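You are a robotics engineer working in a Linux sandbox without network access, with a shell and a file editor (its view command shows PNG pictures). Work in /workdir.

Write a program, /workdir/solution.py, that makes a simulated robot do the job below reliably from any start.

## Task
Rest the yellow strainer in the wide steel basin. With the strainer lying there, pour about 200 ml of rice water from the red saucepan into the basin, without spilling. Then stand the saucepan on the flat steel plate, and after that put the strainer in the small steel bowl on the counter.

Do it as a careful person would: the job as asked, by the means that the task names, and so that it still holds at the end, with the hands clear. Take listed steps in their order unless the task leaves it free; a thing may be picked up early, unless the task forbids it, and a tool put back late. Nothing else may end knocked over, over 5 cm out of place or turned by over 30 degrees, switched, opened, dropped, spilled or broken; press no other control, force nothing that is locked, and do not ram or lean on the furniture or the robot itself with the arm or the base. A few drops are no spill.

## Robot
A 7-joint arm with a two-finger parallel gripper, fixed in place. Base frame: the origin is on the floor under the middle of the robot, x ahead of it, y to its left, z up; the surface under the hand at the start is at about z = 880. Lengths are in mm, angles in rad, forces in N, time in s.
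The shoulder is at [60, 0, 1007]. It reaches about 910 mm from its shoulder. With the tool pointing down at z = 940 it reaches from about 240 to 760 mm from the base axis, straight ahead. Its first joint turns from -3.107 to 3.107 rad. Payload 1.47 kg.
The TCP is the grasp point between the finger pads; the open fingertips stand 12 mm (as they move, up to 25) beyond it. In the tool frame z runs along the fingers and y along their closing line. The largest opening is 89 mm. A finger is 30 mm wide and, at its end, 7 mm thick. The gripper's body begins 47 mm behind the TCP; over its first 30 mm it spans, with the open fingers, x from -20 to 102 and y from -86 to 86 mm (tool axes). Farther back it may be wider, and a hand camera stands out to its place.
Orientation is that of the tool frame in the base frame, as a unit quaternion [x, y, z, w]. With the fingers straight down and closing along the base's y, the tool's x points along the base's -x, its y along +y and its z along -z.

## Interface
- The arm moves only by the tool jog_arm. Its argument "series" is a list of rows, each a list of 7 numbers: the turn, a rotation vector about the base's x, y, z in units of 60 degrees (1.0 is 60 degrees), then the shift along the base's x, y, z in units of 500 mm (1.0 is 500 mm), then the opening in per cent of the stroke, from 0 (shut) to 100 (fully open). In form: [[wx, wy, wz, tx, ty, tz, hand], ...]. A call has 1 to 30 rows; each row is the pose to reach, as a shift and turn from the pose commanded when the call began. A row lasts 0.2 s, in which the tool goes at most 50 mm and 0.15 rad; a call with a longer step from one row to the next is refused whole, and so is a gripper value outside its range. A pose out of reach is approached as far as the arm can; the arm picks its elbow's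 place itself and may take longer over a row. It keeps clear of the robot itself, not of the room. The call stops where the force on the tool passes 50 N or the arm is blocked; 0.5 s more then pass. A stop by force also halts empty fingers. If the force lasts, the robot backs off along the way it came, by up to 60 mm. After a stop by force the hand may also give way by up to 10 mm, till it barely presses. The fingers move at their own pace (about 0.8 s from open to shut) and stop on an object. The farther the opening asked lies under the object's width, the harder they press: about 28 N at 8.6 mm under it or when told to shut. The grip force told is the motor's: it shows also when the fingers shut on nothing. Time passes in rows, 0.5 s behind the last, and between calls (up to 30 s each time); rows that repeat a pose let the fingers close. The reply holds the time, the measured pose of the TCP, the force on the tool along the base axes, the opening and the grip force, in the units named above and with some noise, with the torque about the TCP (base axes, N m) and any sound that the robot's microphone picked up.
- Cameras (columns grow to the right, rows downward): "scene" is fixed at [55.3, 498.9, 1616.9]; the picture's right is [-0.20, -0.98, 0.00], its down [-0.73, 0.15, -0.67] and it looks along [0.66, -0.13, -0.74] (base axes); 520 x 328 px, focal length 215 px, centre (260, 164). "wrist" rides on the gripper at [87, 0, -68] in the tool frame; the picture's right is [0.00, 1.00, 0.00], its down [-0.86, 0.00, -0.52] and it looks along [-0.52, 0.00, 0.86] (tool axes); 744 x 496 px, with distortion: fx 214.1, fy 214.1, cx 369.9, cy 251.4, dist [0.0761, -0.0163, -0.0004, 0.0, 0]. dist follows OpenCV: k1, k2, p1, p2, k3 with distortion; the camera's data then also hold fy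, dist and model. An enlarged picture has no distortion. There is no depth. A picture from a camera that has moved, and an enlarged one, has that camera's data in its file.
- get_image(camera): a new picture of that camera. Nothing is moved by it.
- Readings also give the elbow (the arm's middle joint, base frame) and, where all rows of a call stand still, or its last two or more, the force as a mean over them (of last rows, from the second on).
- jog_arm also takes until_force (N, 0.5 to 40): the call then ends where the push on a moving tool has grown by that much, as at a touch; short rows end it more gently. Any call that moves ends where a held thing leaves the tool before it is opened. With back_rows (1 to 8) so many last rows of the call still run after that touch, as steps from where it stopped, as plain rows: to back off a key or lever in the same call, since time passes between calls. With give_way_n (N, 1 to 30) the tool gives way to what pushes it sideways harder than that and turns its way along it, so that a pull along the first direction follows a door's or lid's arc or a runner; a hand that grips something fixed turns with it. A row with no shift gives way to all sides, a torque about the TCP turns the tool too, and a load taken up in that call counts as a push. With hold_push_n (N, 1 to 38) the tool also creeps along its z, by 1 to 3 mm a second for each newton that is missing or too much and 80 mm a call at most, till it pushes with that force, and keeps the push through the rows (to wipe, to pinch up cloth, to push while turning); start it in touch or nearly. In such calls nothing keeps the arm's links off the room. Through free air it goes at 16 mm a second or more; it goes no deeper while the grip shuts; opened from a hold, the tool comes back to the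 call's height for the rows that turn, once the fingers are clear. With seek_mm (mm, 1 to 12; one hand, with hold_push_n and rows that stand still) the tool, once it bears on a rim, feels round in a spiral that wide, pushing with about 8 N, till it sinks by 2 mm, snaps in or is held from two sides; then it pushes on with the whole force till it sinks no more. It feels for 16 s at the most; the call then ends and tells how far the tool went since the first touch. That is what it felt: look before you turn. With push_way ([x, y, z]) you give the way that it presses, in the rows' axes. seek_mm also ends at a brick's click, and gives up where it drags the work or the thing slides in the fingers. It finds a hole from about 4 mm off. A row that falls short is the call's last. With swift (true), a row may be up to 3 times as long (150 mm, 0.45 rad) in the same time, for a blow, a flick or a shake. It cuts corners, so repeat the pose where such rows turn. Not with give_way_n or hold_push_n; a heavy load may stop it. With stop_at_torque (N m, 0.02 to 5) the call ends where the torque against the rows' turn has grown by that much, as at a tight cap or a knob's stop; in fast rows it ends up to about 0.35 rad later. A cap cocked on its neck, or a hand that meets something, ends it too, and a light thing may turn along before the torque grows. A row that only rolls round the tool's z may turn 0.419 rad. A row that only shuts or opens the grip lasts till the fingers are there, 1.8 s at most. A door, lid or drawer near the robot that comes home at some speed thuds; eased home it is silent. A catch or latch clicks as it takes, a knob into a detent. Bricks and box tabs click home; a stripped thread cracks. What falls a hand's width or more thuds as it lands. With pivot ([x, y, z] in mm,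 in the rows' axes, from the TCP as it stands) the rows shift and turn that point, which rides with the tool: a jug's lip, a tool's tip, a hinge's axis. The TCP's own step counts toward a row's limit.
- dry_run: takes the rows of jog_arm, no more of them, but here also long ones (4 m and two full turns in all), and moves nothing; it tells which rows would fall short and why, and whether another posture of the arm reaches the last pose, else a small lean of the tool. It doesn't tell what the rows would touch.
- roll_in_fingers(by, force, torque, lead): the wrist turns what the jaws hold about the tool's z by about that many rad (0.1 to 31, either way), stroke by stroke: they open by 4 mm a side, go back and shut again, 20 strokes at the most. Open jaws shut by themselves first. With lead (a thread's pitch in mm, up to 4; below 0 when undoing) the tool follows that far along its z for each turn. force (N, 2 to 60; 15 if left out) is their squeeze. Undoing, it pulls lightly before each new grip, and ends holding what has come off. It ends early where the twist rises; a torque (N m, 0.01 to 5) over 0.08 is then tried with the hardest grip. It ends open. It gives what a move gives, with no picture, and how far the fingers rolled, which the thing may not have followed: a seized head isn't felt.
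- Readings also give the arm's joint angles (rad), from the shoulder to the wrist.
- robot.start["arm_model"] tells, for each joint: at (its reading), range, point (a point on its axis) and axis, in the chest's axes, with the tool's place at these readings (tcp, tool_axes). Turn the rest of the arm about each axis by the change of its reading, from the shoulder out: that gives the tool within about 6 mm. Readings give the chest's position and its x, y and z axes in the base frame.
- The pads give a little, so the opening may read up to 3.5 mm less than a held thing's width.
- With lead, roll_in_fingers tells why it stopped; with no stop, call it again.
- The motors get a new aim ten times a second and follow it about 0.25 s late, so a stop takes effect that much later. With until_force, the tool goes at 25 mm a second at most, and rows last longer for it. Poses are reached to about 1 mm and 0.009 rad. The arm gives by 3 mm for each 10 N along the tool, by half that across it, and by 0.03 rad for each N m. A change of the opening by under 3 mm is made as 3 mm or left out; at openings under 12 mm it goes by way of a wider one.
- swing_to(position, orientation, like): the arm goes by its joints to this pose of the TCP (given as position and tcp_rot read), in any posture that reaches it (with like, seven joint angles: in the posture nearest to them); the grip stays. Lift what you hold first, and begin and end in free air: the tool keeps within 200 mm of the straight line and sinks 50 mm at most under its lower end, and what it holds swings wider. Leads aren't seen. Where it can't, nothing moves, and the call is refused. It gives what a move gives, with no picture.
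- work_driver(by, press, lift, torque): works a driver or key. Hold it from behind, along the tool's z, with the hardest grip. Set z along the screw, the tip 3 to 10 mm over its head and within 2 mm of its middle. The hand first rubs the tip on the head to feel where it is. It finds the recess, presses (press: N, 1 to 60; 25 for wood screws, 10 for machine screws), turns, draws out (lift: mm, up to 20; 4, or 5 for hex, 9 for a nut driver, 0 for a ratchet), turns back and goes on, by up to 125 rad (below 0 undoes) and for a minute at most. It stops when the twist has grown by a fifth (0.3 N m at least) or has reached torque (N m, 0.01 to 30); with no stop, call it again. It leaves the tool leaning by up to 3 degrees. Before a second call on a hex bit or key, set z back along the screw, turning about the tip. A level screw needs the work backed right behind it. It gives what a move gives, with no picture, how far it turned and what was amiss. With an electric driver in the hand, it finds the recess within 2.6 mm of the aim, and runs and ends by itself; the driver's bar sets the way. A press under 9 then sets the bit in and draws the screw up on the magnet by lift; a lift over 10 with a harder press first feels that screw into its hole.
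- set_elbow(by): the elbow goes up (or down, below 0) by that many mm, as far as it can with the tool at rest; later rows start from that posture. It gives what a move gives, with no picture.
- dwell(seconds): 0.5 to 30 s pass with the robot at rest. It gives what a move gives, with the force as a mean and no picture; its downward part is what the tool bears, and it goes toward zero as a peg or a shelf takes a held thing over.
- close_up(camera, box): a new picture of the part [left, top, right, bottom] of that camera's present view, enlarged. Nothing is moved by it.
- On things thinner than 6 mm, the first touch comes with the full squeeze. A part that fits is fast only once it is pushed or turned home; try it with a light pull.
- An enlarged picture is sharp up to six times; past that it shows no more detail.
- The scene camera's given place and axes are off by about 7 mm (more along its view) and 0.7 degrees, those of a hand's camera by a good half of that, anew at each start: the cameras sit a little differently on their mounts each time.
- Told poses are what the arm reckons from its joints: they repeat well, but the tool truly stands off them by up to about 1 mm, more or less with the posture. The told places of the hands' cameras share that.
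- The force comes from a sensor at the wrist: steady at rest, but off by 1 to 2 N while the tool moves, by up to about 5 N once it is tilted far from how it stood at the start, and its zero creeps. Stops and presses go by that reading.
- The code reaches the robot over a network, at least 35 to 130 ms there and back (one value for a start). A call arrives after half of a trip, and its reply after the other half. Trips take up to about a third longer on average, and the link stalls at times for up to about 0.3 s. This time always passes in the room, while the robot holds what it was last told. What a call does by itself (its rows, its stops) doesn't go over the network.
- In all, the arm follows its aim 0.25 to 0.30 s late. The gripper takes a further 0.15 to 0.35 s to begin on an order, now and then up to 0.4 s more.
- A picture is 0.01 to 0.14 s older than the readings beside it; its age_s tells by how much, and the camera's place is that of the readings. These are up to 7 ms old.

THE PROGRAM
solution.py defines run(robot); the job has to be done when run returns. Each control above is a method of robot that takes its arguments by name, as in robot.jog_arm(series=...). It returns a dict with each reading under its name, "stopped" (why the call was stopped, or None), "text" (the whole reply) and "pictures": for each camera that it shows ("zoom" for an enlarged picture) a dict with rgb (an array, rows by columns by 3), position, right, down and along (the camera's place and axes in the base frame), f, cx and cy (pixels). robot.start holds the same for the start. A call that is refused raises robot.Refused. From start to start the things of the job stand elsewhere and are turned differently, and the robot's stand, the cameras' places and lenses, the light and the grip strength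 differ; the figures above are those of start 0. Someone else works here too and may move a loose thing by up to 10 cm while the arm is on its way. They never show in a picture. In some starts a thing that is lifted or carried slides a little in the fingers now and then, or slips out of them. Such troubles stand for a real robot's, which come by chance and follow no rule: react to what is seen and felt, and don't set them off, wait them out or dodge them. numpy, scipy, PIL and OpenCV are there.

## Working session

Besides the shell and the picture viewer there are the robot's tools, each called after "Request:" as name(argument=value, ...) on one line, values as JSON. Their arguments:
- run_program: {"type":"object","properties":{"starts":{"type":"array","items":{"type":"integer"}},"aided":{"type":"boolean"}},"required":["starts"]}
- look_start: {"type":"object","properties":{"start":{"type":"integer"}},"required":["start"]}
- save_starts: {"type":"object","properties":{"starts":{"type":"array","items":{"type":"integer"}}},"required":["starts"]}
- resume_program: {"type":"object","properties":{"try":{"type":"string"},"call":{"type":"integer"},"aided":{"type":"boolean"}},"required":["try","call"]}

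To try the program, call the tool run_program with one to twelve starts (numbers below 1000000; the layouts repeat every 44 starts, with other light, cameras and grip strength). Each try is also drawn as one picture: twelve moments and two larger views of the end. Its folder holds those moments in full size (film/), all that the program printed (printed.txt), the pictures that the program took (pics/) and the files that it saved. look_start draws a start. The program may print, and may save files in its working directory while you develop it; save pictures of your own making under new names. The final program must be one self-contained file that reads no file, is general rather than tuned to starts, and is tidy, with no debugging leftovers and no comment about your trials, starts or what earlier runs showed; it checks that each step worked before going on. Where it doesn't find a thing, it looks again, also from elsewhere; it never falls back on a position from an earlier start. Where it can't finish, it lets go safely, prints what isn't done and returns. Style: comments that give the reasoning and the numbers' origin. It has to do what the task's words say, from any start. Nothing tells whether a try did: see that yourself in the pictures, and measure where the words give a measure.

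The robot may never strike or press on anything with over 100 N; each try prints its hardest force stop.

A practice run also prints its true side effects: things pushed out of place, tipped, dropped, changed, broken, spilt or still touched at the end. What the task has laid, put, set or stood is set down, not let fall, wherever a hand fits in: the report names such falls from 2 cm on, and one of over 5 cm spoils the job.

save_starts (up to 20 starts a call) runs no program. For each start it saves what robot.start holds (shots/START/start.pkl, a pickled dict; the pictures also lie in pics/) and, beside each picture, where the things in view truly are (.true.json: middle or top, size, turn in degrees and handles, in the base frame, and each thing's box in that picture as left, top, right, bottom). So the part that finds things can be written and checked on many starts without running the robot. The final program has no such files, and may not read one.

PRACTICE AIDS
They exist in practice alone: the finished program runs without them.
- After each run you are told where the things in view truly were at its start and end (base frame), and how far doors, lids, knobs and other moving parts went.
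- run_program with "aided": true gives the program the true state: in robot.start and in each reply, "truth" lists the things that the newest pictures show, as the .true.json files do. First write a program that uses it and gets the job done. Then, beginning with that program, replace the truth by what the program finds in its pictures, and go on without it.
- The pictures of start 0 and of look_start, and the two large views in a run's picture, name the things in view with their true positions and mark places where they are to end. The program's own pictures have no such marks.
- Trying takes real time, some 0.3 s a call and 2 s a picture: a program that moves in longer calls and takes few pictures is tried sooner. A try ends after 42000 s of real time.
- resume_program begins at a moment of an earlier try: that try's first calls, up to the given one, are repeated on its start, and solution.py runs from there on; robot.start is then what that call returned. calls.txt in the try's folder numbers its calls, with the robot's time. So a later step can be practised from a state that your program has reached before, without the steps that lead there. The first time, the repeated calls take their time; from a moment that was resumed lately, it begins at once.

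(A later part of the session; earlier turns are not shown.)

View /workdir/runs/031_start32/film.png

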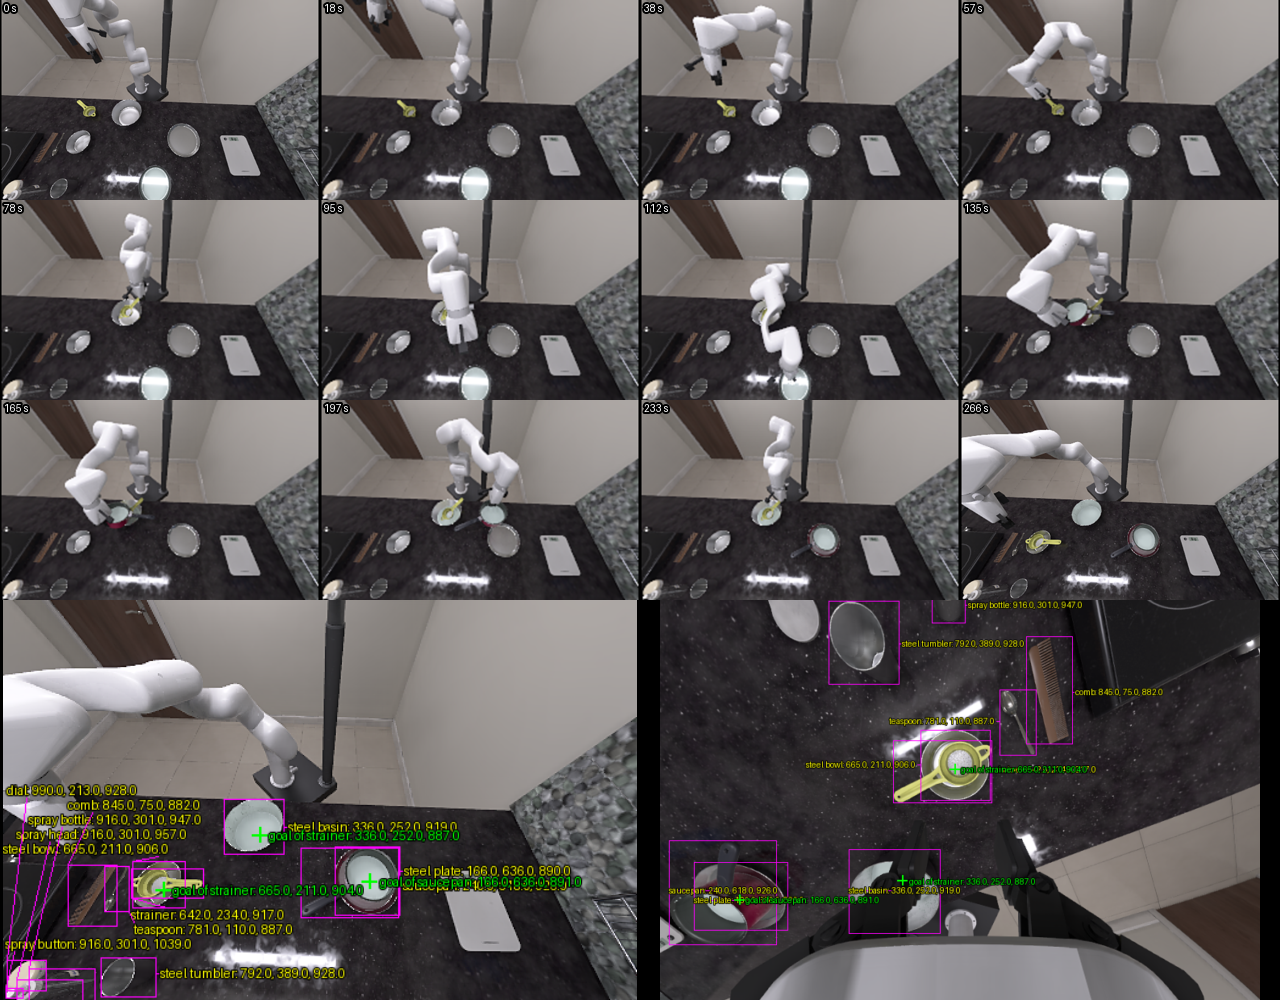

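View /workdir/runs/031_start33/film.png

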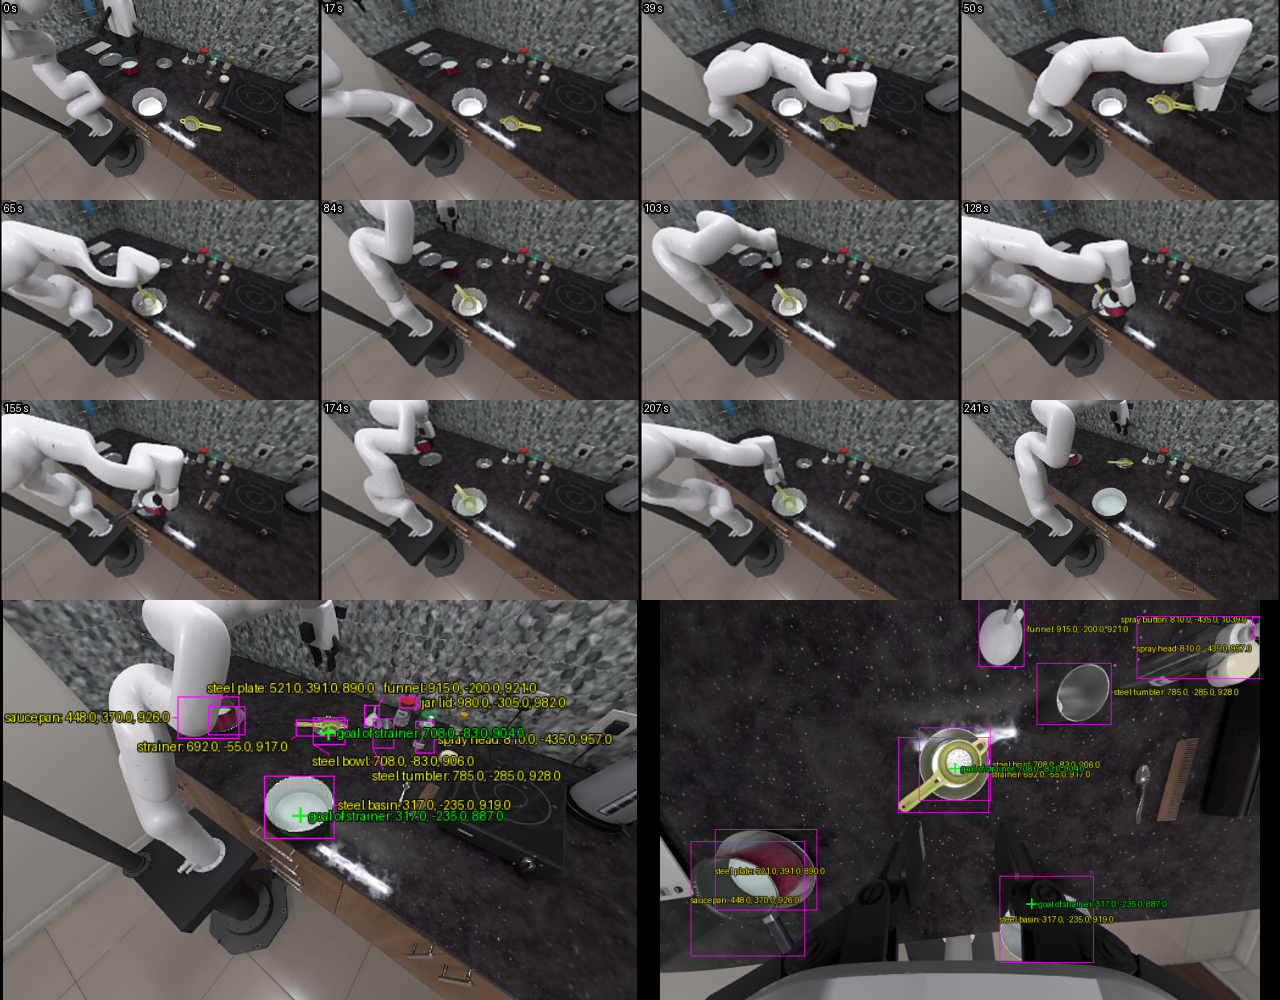

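View /workdir/runs/031_start35/film.png

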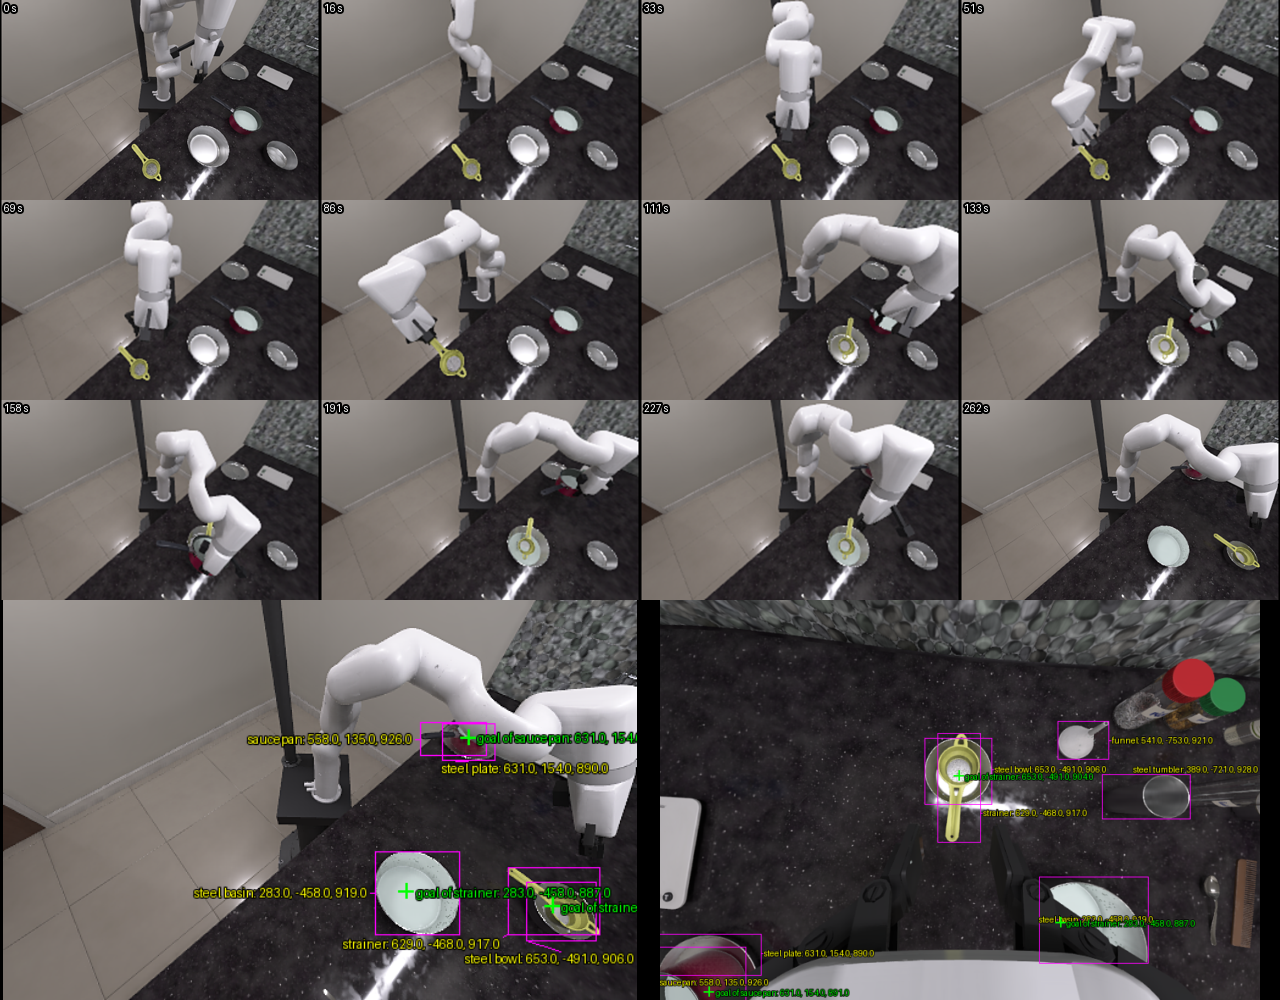

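View /workdir/runs/031_start36/film.png

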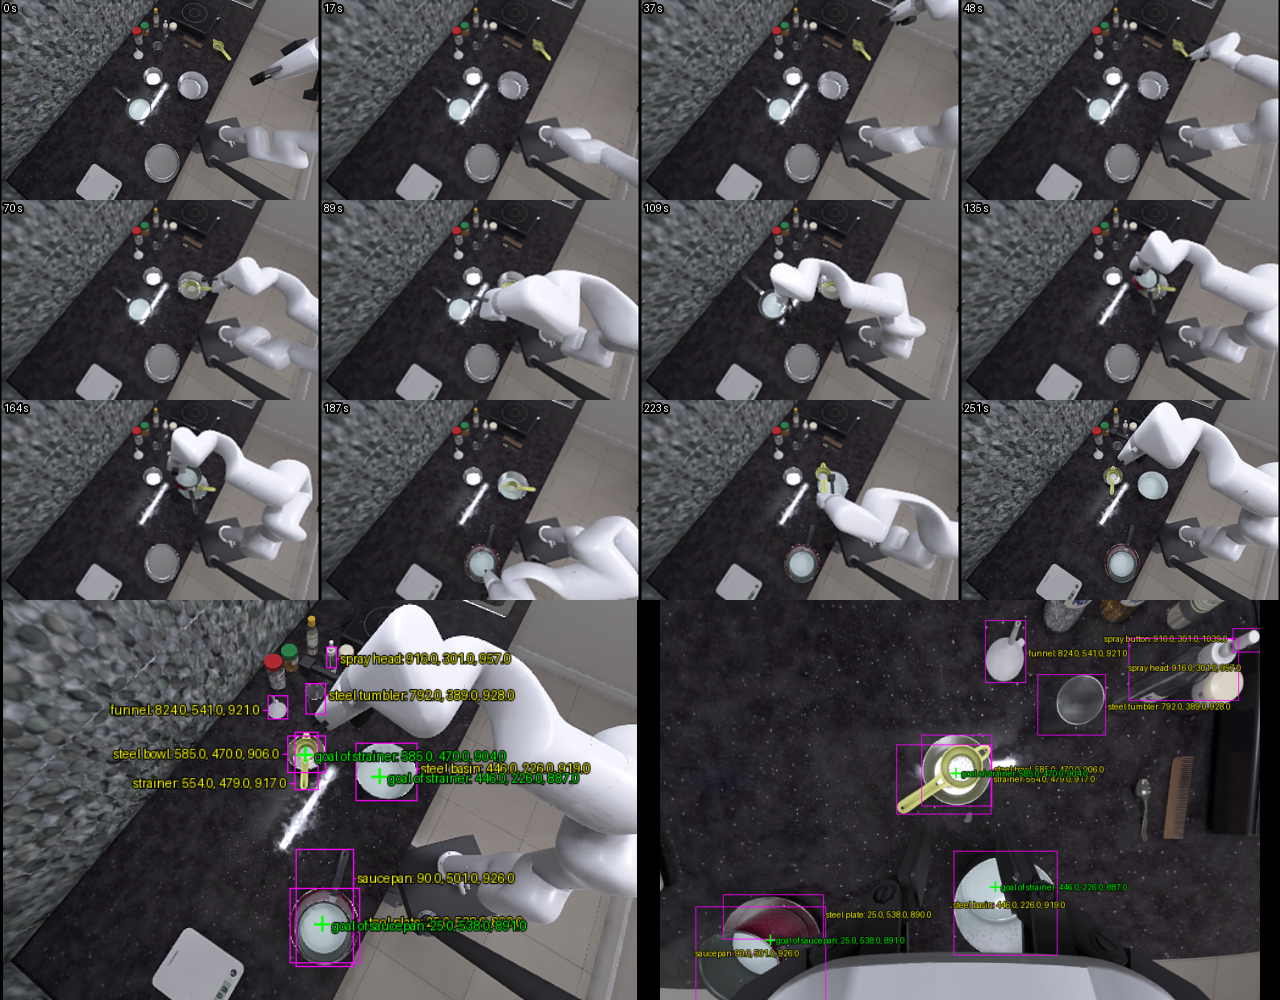

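View /workdir/runs/031_start37/film.png

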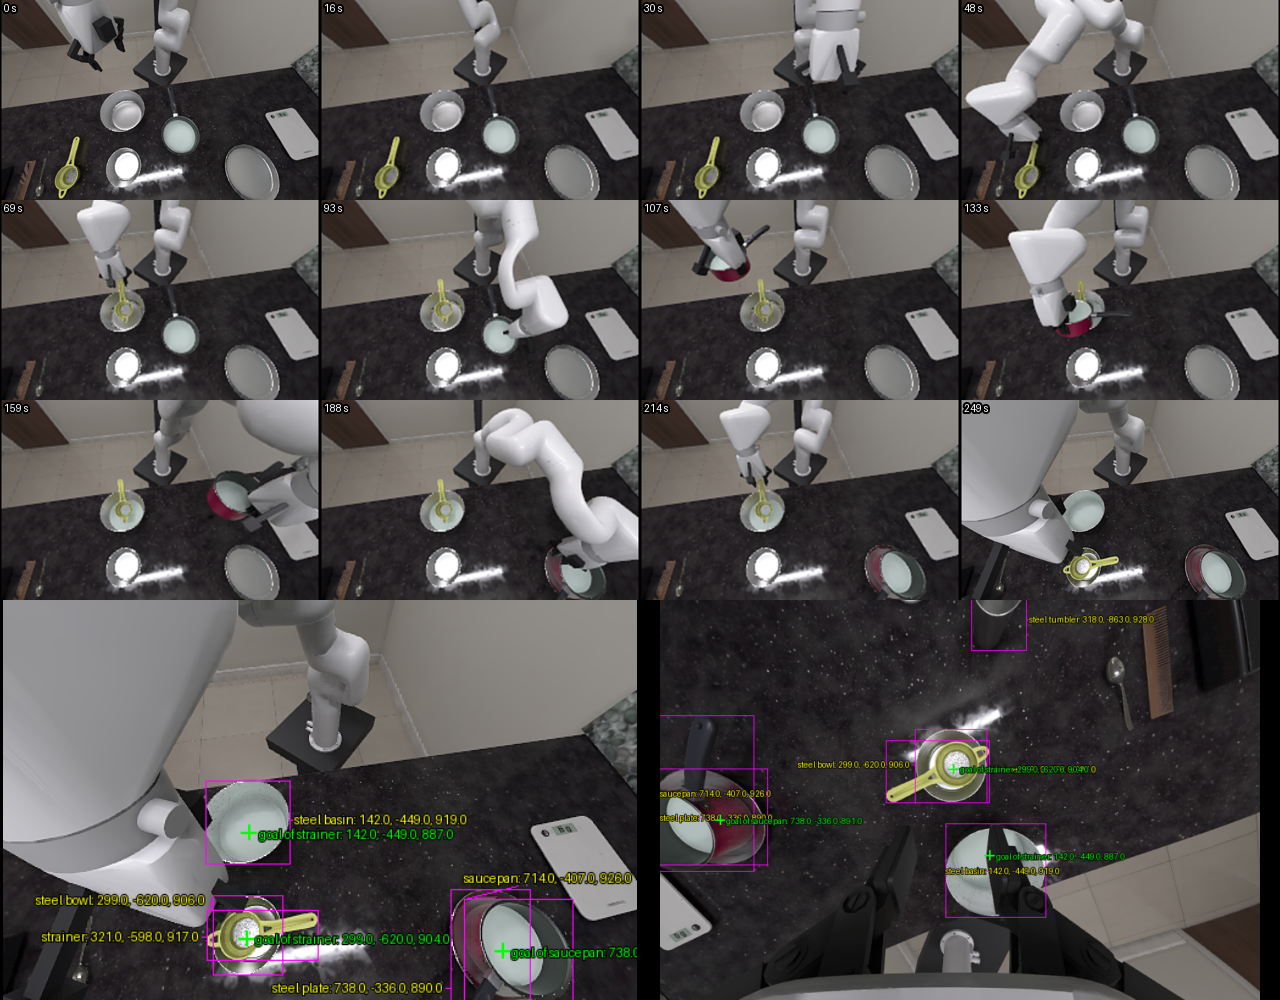

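View /workdir/runs/031_start38/film.png

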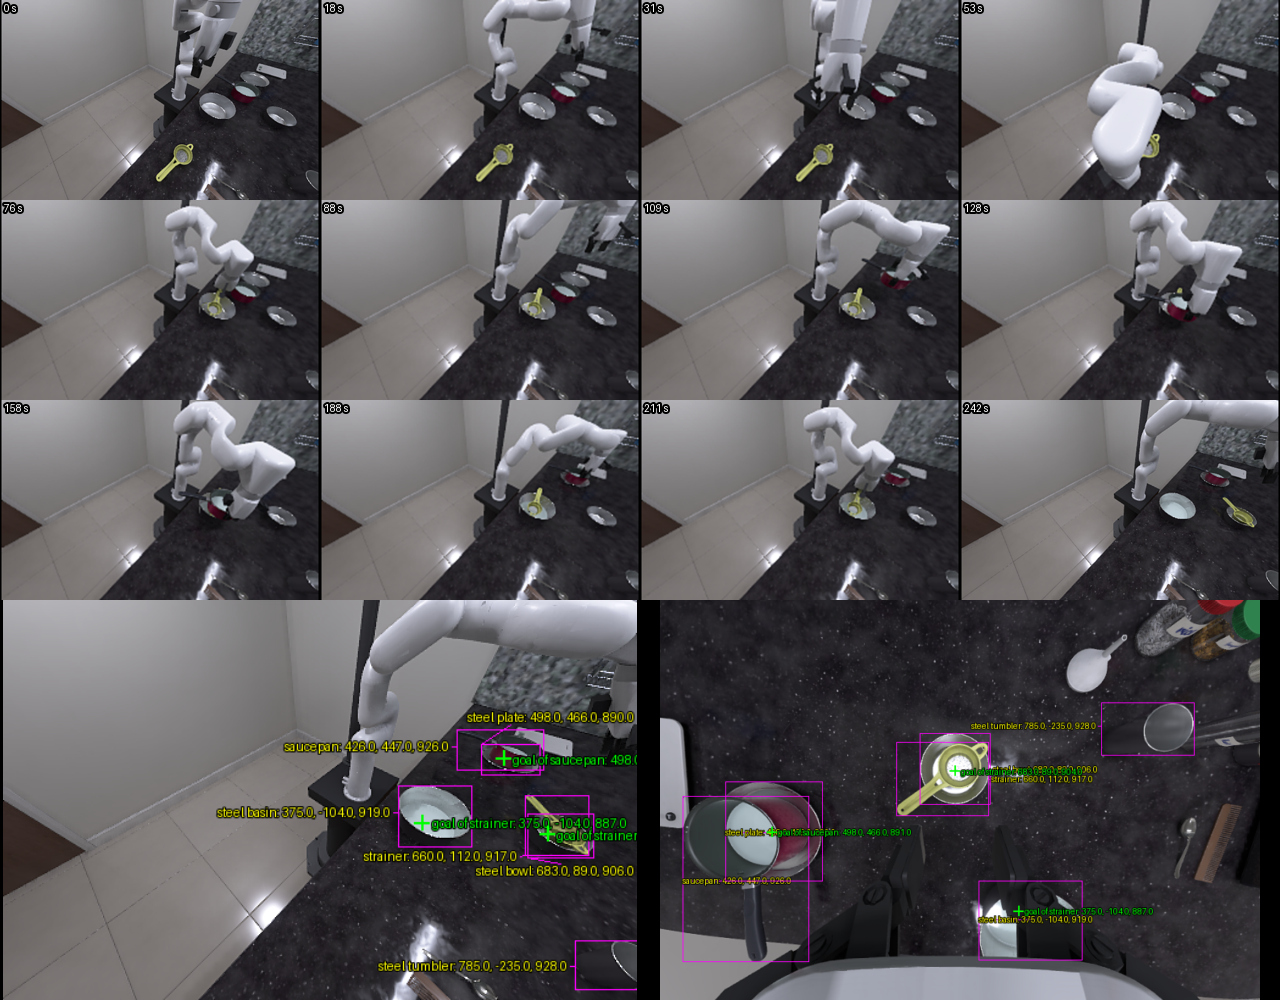

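View /workdir/runs/031_start39/film.png

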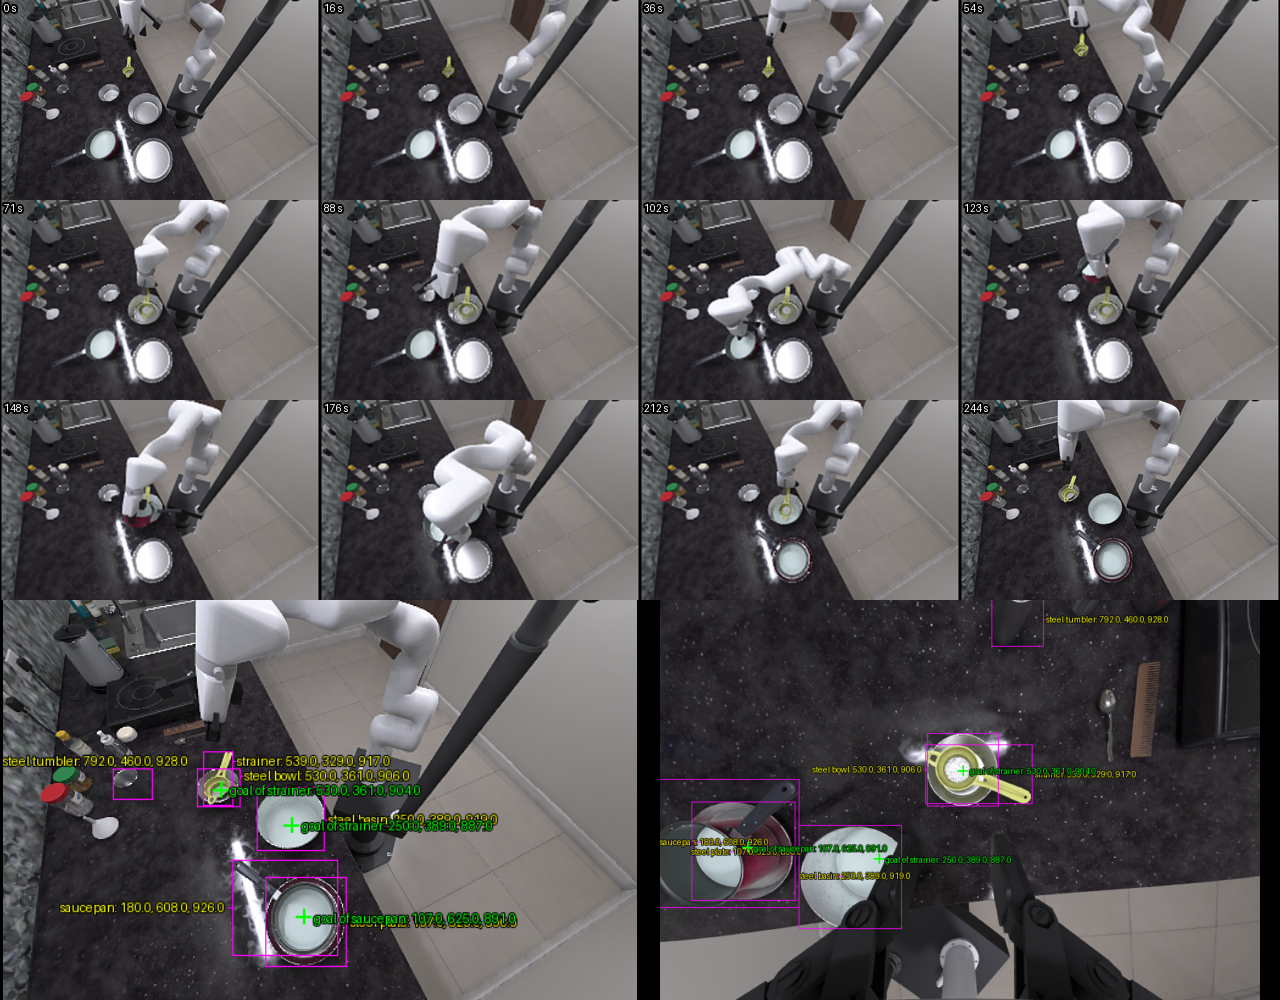

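View /workdir/runs/031_start40/film.png

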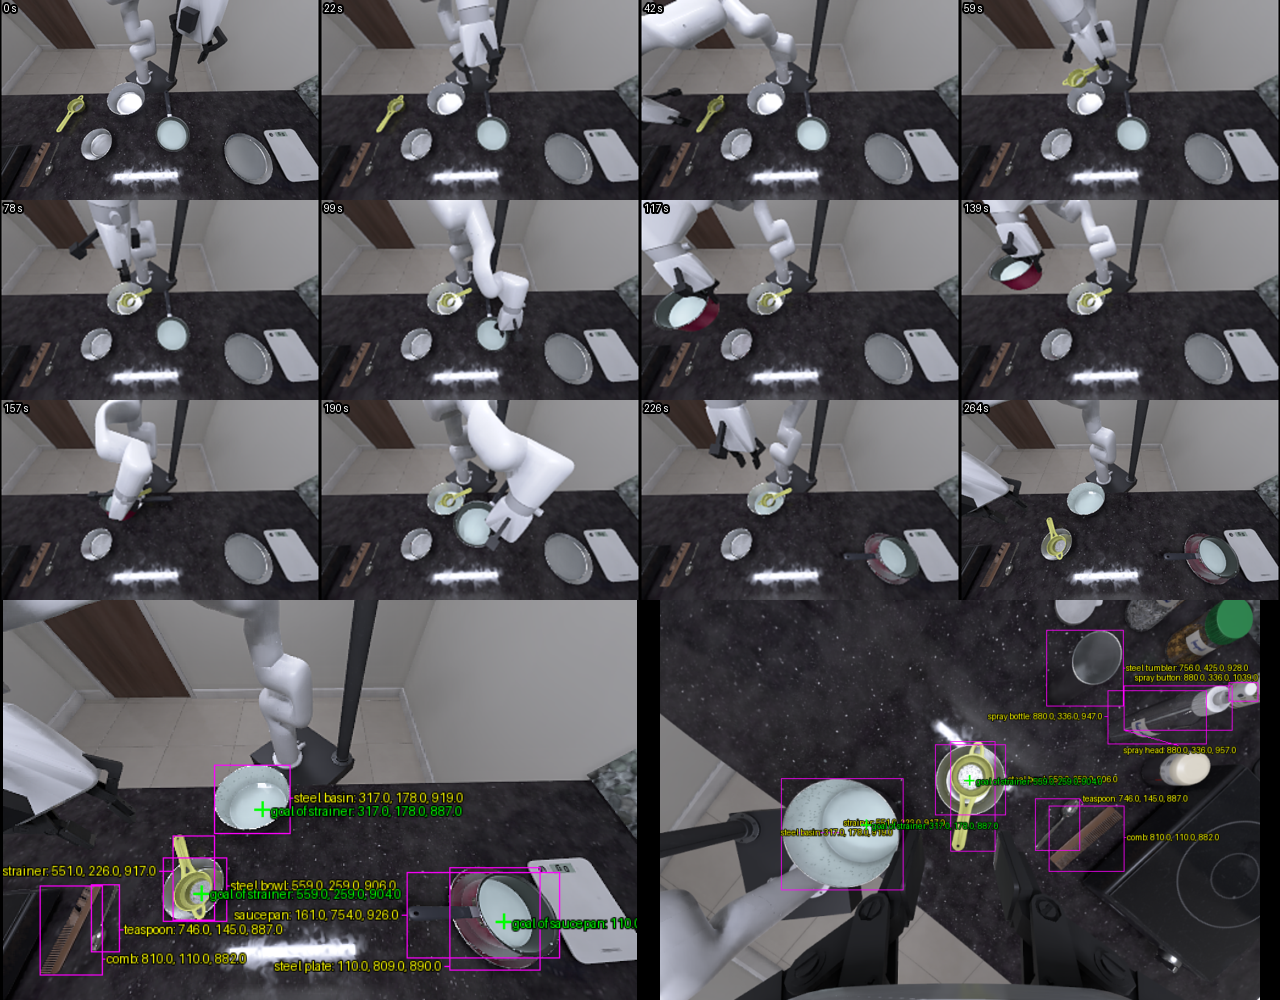

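View /workdir/runs/031_start41/film.png

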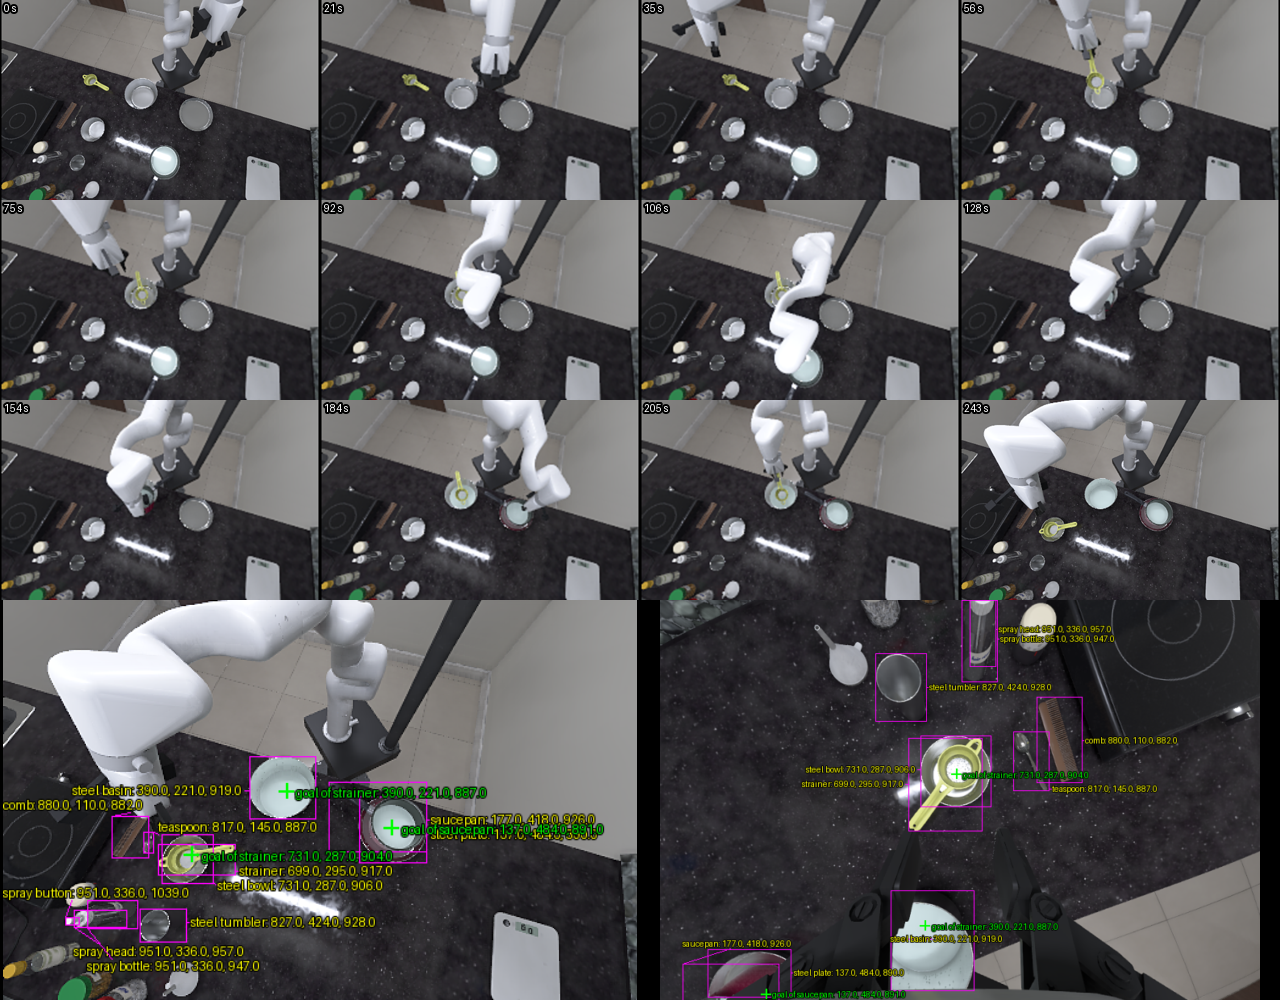

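View /workdir/runs/031_start42/film.png

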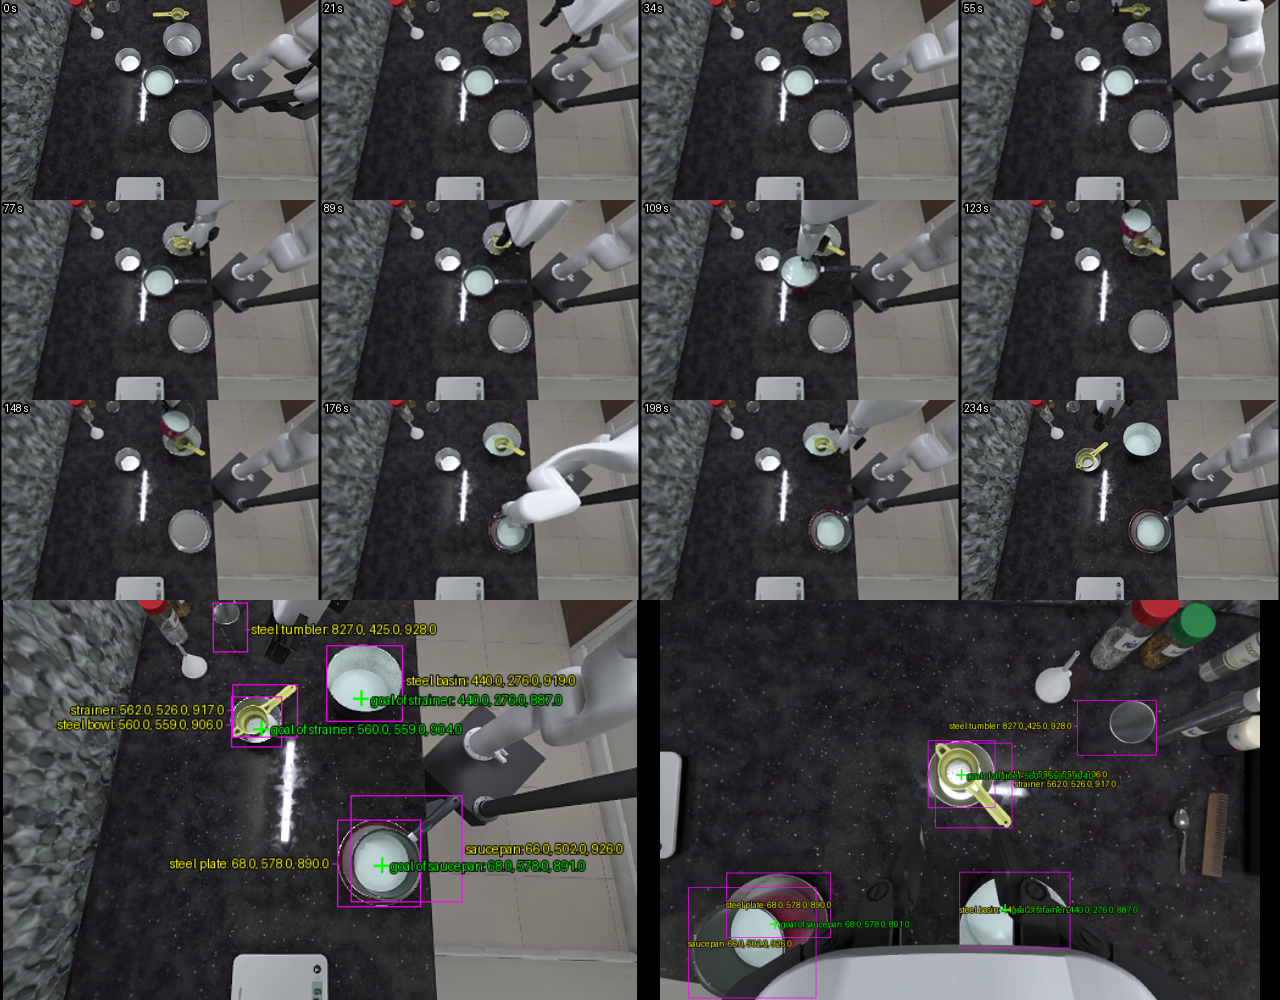

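View /workdir/runs/031_start43/film.png

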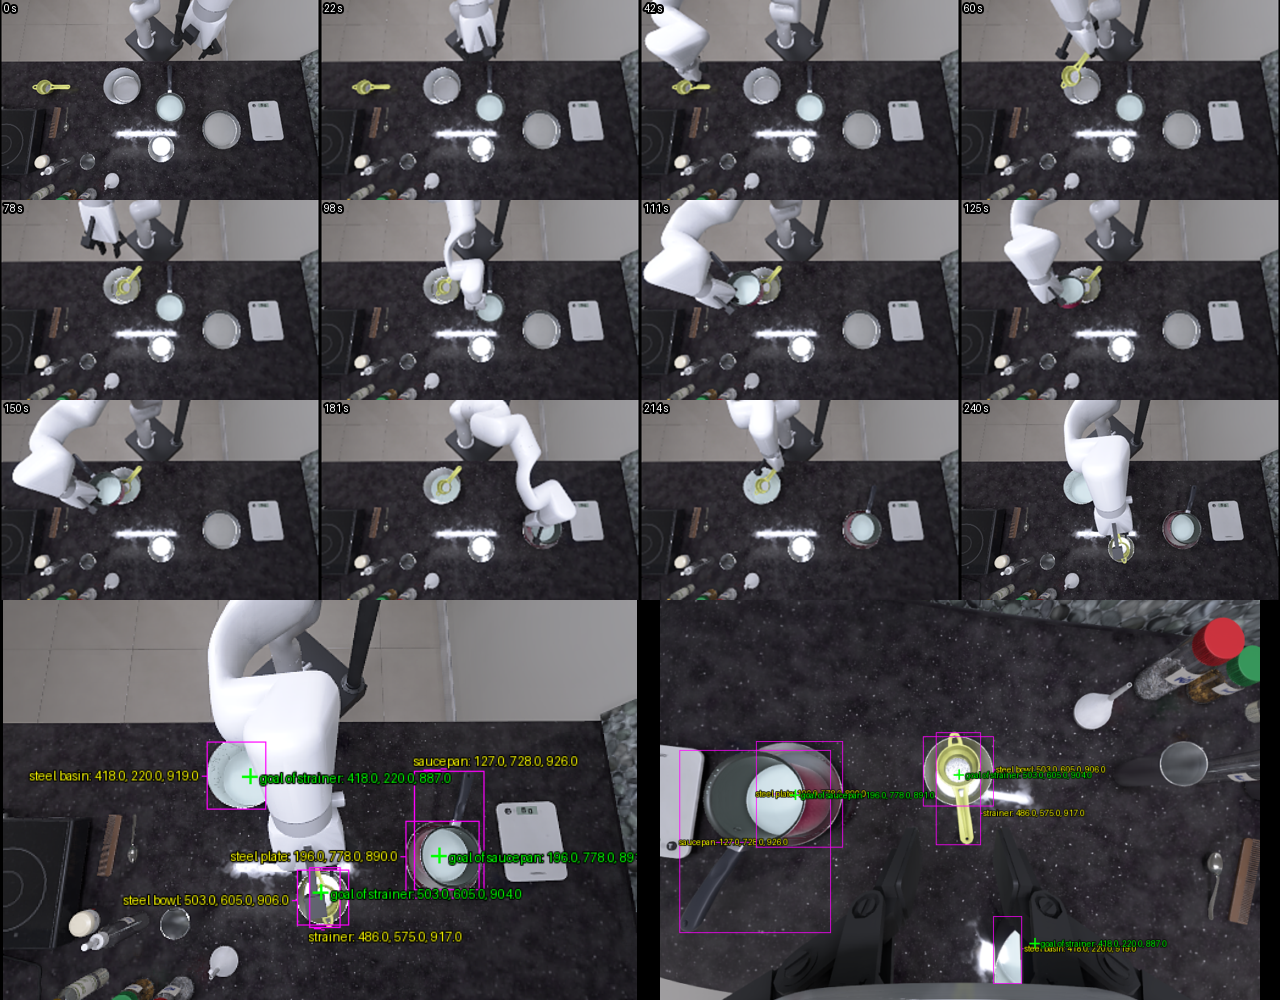

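```bash
cd /workdir && for s in $(seq 32 43); do echo "$s: $(wc -l < runs/031_start$s/calls.txt) calls, $(ls runs/031_start$s/pics | grep -c png) pics"; done; sed -n 1,75p runs/031_start35/calls.txt | cut -c1-220; ls runs/031_start35/pics | grep png | head -40
```

```text
32: 147 calls, 31 pics
33: 133 calls, 30 pics
34: 140 calls, 30 pics
35: 155 calls, 33 pics
36: 142 calls, 30 pics
37: 139 calls, 30 pics
38: 138 calls, 29 pics
39: 137 calls, 29 pics
40: 146 calls, 33 pics
41: 141 calls, 30 pics
42: 145 calls, 30 pics
43: 139 calls, 30 pics
1 3.0 s swing_to
2 5.0 s jog_arm
3 5.1 s get_image
4 7.7 s jog_arm
5 7.8 s get_image
6 10.4 s jog_arm
7 10.5 s get_image
8 13.1 s jog_arm
9 13.1 s get_image
10 15.7 s dry_run
11 16.7 s jog_arm
12 21.7 s jog_arm
13 23.3 s jog_arm
14 23.4 s get_image
15 28.1 s dry_run
16 30.7 s jog_arm
17 30.7 s get_image
18 30.9 s dry_run
19 33.5 s jog_arm
20 33.5 s get_image
21 35.2 s jog_arm
22 36.1 s dry_run
23 38.9 s jog_arm
24 40.3 s jog_arm
25 40.4 s get_image
26 43.6 s jog_arm
27 45.2 s jog_arm
28 46.2 s dwell
29 47.6 s jog_arm
30 49.2 s jog_arm
31 50.7 s dwell
32 52.1 s jog_arm
33 52.2 s dry_run
34 57.6 s jog_arm
35 59.0 s jog_arm
36 59.1 s get_image
37 63.5 s dry_run
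38 66.3 s jog_arm
39 66.3 s get_image
40 66.5 s dry_run
41 69.1 s jog_arm
42 69.1 s get_image
43 70.9 s jog_arm
44 71.6 s dry_run
45 74.4 s jog_arm
46 75.8 s jog_arm
47 75.8 s get_image
48 79.0 s jog_arm
49 81.0 s jog_arm
50 82.0 s dwell
51 84.0 s jog_arm
52 84.1 s get_image
53 84.3 s dry_run
54 86.3 s jog_arm
55 90.7 s jog_arm
56 91.7 s jog_arm
57 91.8 s get_image
58 98.4 s jog_arm
59 99.6 s jog_arm
60 103.5 s jog_arm
61 104.7 s jog_arm
62 105.8 s dwell
63 107.4 s jog_arm
64 107.5 s dry_run
65 109.6 s jog_arm
66 109.7 s get_image
67 110.6 s dry_run
68 115.0 s jog_arm
69 117.2 s jog_arm
70 117.2 s get_image
71 118.9 s jog_arm
72 122.8 s dry_run
73 125.5 s jog_arm
74 127.0 s jog_arm
75 127.1 s get_image
000_scene.png
000_wrist.png
004_wrist.png
006_wrist.png
009_wrist.png
011_wrist.png
018_wrist.png
022_wrist.png
026_wrist.png
032_wrist.png
046_wrist.png
050_wrist.png
054_wrist.png
060_wrist.png
066_wrist.png
073_wrist.png
084_wrist.png
090_wrist.png
096_wrist.png
102_wrist.png
107_wrist.png
111_wrist.png
119_wrist.png
132_wrist.png
141_wrist.png
146_wrist.png
153_wrist.png
159_wrist.png
162_wrist.png
167_wrist.png
172_wrist.png
177_wrist.png
188_wrist.png
```

```bash
cd /workdir && grep -n "def " solution.py | sed -n 55,140p; echo; awk '/def (grasp|grip|take|pick)[a-z_]*strainer/{f=1} f{print; n++} n>95{exit}' solution.py
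```

```text
549:def robust_fit(A, b, scale, prior, guess=None):
562:def fit_rim(view, vessel, centre, reach=6):
581:def rule_out(places, scores, vessel, others):
587:def find_rim(view, vessel, near, reach, others=None):
599:def find_vessels(views):
617:def mounting_error(views, places):
626:    def misfit(unknowns):
643:def strainer_outline():
661:def strainer_frames(xy, headings, z, tilts):
670:def resting_in(vessel, centre, xy, headings):
687:def strainer_scores(view, frames):
698:def fit_strainer(view, frames, freedom):
723:def spread(centre, reach, step, turns=48):
729:def find_strainer_on_counter(view, low, high):
746:def find_strainer_in(view, vessel, centre):
751:def find_strainer_anywhere(views, places):
758:def find_handle(view, centre, foot):
764:    def strips(radii, half, gap):
786:def nudged(frame, pivot, spans, counts):
795:def pan_circles(level, up):
805:def fit_pan(view, images, frame, pinch, level, slosh, slide):
812:    def placed(unknowns):
816:    def passing(points, z):
846:def find_pan_in_hand(view, frame, grasp, level, slosh):
864:def find_strainer_in_hand(view, frame, grasp):
876:    def scores_of(frames):
897:def is_at(view, thing, frame):
916:def hand_body(width):
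930:def pan_body():
940:def strainer_body():
948:def displacement(thing, A, B):
953:def overhang(points):
964:def disc(radius):
969:def map_cells(points):
979:    def __init__(self, frames, margin):
987:    def overlap(self, points):
991:    def crowding(self, points):
1005:def strainer_grasps():
1019:def pan_grasps():
1027:    def grasp(where, flip, lean):
1038:def pick_station(frame, grasp):
1044:def set_down_station(frames, hover):
1049:def strainer_station(vessel, centre):
1063:def plate_station(centre):
1071:def pouring_frames(lip, heading, side, tilts):
1077:def pour_station(cup, grasp, steepest, room):
1098:def brink(level):
1109:    def __init__(self, arm):
1113:    def rate(self, tools, body, room):
1127:    def way_up(self, pose, body, height):
1139:    def routes(self, goal, body, height):
1152:    def go(self, tools, costs, body, room, held):
1182:    def __init__(self, robot):
1199:    def place(self, thing):
1202:    def distance(self, thing, other):
1205:    def room(self, *without):
1208:    def body(self, thing, grasp):
1214:    def go(self, tools, costs=0.0, without=()):
1222:    def view_of(self, picture, tool):
1228:    def hide_held(self, view, tool):
1236:    def picture(self):
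1243:    def follow_pan(self, view, tool, slosh):
1250:    def glance(self):
1262:    def camera_above(self, azimuth, radius, z, lean, twist=0):
1270:    def unfold(self):
1278:    def survey(self):
1302:    def viewpoints(self, xy):
1327:    def recognise(self, view, thing):
1343:    def recognise_strainer(self, view, near):
1360:    def locate(self, thing):
1376:    def moved_from_afar(self, vessel):
1385:    def still_there(self, thing):
1396:    def approach(self, thing, station, content=None):
1424:    def __init__(self, robot):
1434:    def rate_grasps(self, thing, grasps, stations):
1447:    def take(self, thing, grasps, stations):
1469:    def set_down(self, tool):
1483:    def allow_for_droop(self):
1490:    def held_frame(self):
1493:    def release(self):
1503:    def put_back(self):
1513:    def strainer_lies_in(self, vessel):
1517:    def lay_strainer(self, vessel, shun=np.zeros(2)):
1519:        def station(grasp):
1535:    def rest_strainer_in_basin(self):
1548:    def put_strainer_in_bowl(self):
```

```bash
cd /workdir && python3 -c "
from PIL import Image
n=['026','032','046','054','060','066']
im=Image.new('RGB',(3*496,2*330))
for i,k in enumerate(n): im.paste(Image.open(f'runs/031_start35/pics/{k}_wrist.png').resize((496,330)),((i%3)*496,(i//3)*330))
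im.save('dev/s35_regrasp.png')
"; for s in $(seq 32 43); do echo -n "$s: "; awk '{c=substr($4,1,2); m["jo"]="j"; m["ge"]="P"; m["dr"]="."; m["dw"]="w"; m["sw"]="S"; m["cl"]="Z"; m["se"]="E"; printf "%s", m[c]}' runs/031_start$s/calls.txt | tr -d '.'; echo; done
```

```text
32: SjPjPjPjPjjjPjPjPjjjPjjPjjPjjwjPjjjPjjjjwjjPjjPjjjjjjPjjwjPjjjPjjPjjjjjjPjjjjjjjjjPjjjPjjjjjPjjjwjPjjjjPjPjjPjjwjPjjPjjjjwjjjjjP
33: SjPjPjPjPjPjPjPjjjPjjwjPjjjPPjjjjwjjjPjjPjjjPjjwjPjjPjjPjjjjjjPjjjjjjjjjPjjjjPjjPjjjwjPjjjjPjPjjPjjwjPjjPjjjjwjjjjjP
34: SjPjPjPjPjjjPjPjPjjjPjjwjPjjjPjjjjwjjPjjPjjjPjjwjPjjPjjPjjjjjjPjjjjjjjjjPjjjjPjjjjjjPjPjjjwjPjjjjPjPjjPjjwjPjjPjjjjwjjjjjP
35: SjPjPjPjPjjjPjPjPjjjPjjwjjwjjjPjPjPjjjPjjwjPjjjPjjjjwjjPjjPjjjPjjwjPjjPjjPjjjjjjPjjjjjjjjjPjjjjjjPjjPjjjwjPjjjjPjPjjPjjwjPjjPjjjjwjjjP
36: SjPjPjPjPjjjPjPjPjjjPjjwjPjjjPjjjjwjjPjjPjjjjjPjjwjPjjjPjjjPjjjjjjPjjjjjjjjjPjjjjPjjPjjjwjPjjjjPjPjjPjjwjPjjjjPjPjjjjwjjjjjP
37: SjPjPjPjPjjjPjPjPjjjPjjwjPjjjPjjjjwjjPjjPjjjPjjwjPjjPjjPjjjjjjPjjjjjjjjjPjjjPjjjjjjPjjjwjPjjjjPjPjjPjjwjPjjPjPjjjjwjjjjjP
38: SjPjPjPjPjPjPjPjjjjjPjjwjPjjjjjPjjjjwjjPjjPjjjPjjwjPjjPjjPjjjjjjPjjjjjjjjjPjjjjjjPjjPjjjwjPjjjjPjPjjjPjjwjPjjPjjjjwjjjjjP
39: SjPjPjPjPjjjPjPjPjjjPjjwjPjjjPjjjjwjjPjjPjjjjjjPjjwjPjjjjPjjPjjjjjjPjjjjjjjjjPjjjjjPjjPjjjwjPjjjjPjPjjPjjwjPjjPjjjjwjjjP
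40: SjPjPjPjPjjjPjPjPjjjPjjwjPjjjPjjjjwjjPjjPjjjPjjwjPjjjPjjjjjPPjjjPjjjPPjjjjjjPjjjjjjjjjPjjjjPjjjPjjjwjPjjPjPjjPjjwjPjjPjjjjwjjjP
41: SjPjPjPjPjjjPjPjPjjjPjjwjPjjjPjjjjwjjPjjPjjjjjPjjwjPjjjjPjjPjPjjjjjjPjjjjjjjjjPjjjPjjPjjjwjPjjjjPjPjjPjjwjPjjjjPjjjjwjjjjjP
42: SjPjPjPjPjjjPjPjPjjjjjjPjjwjPjjjjPjjjjwjjPjjPjjjjjPjjwjPjjPjjPjjjjjjPjjjjjjjjjPjjjjjjPjjPjjjwjPjjjjPjPjjPjjwjPjjPjjPjjjjwjjjjjP
43: SjPjPjPjPjjjPjPjPjjjjjPjjwjPjjjPjjjjwjjPjjPjjjPjjwjPjjPjjPPjjjjjjPjjjjjjjjjPjjjjPjjjjjjPjjjwjPjjjjjPjPjjPjjwjPjjPjjjjwjjjP
```

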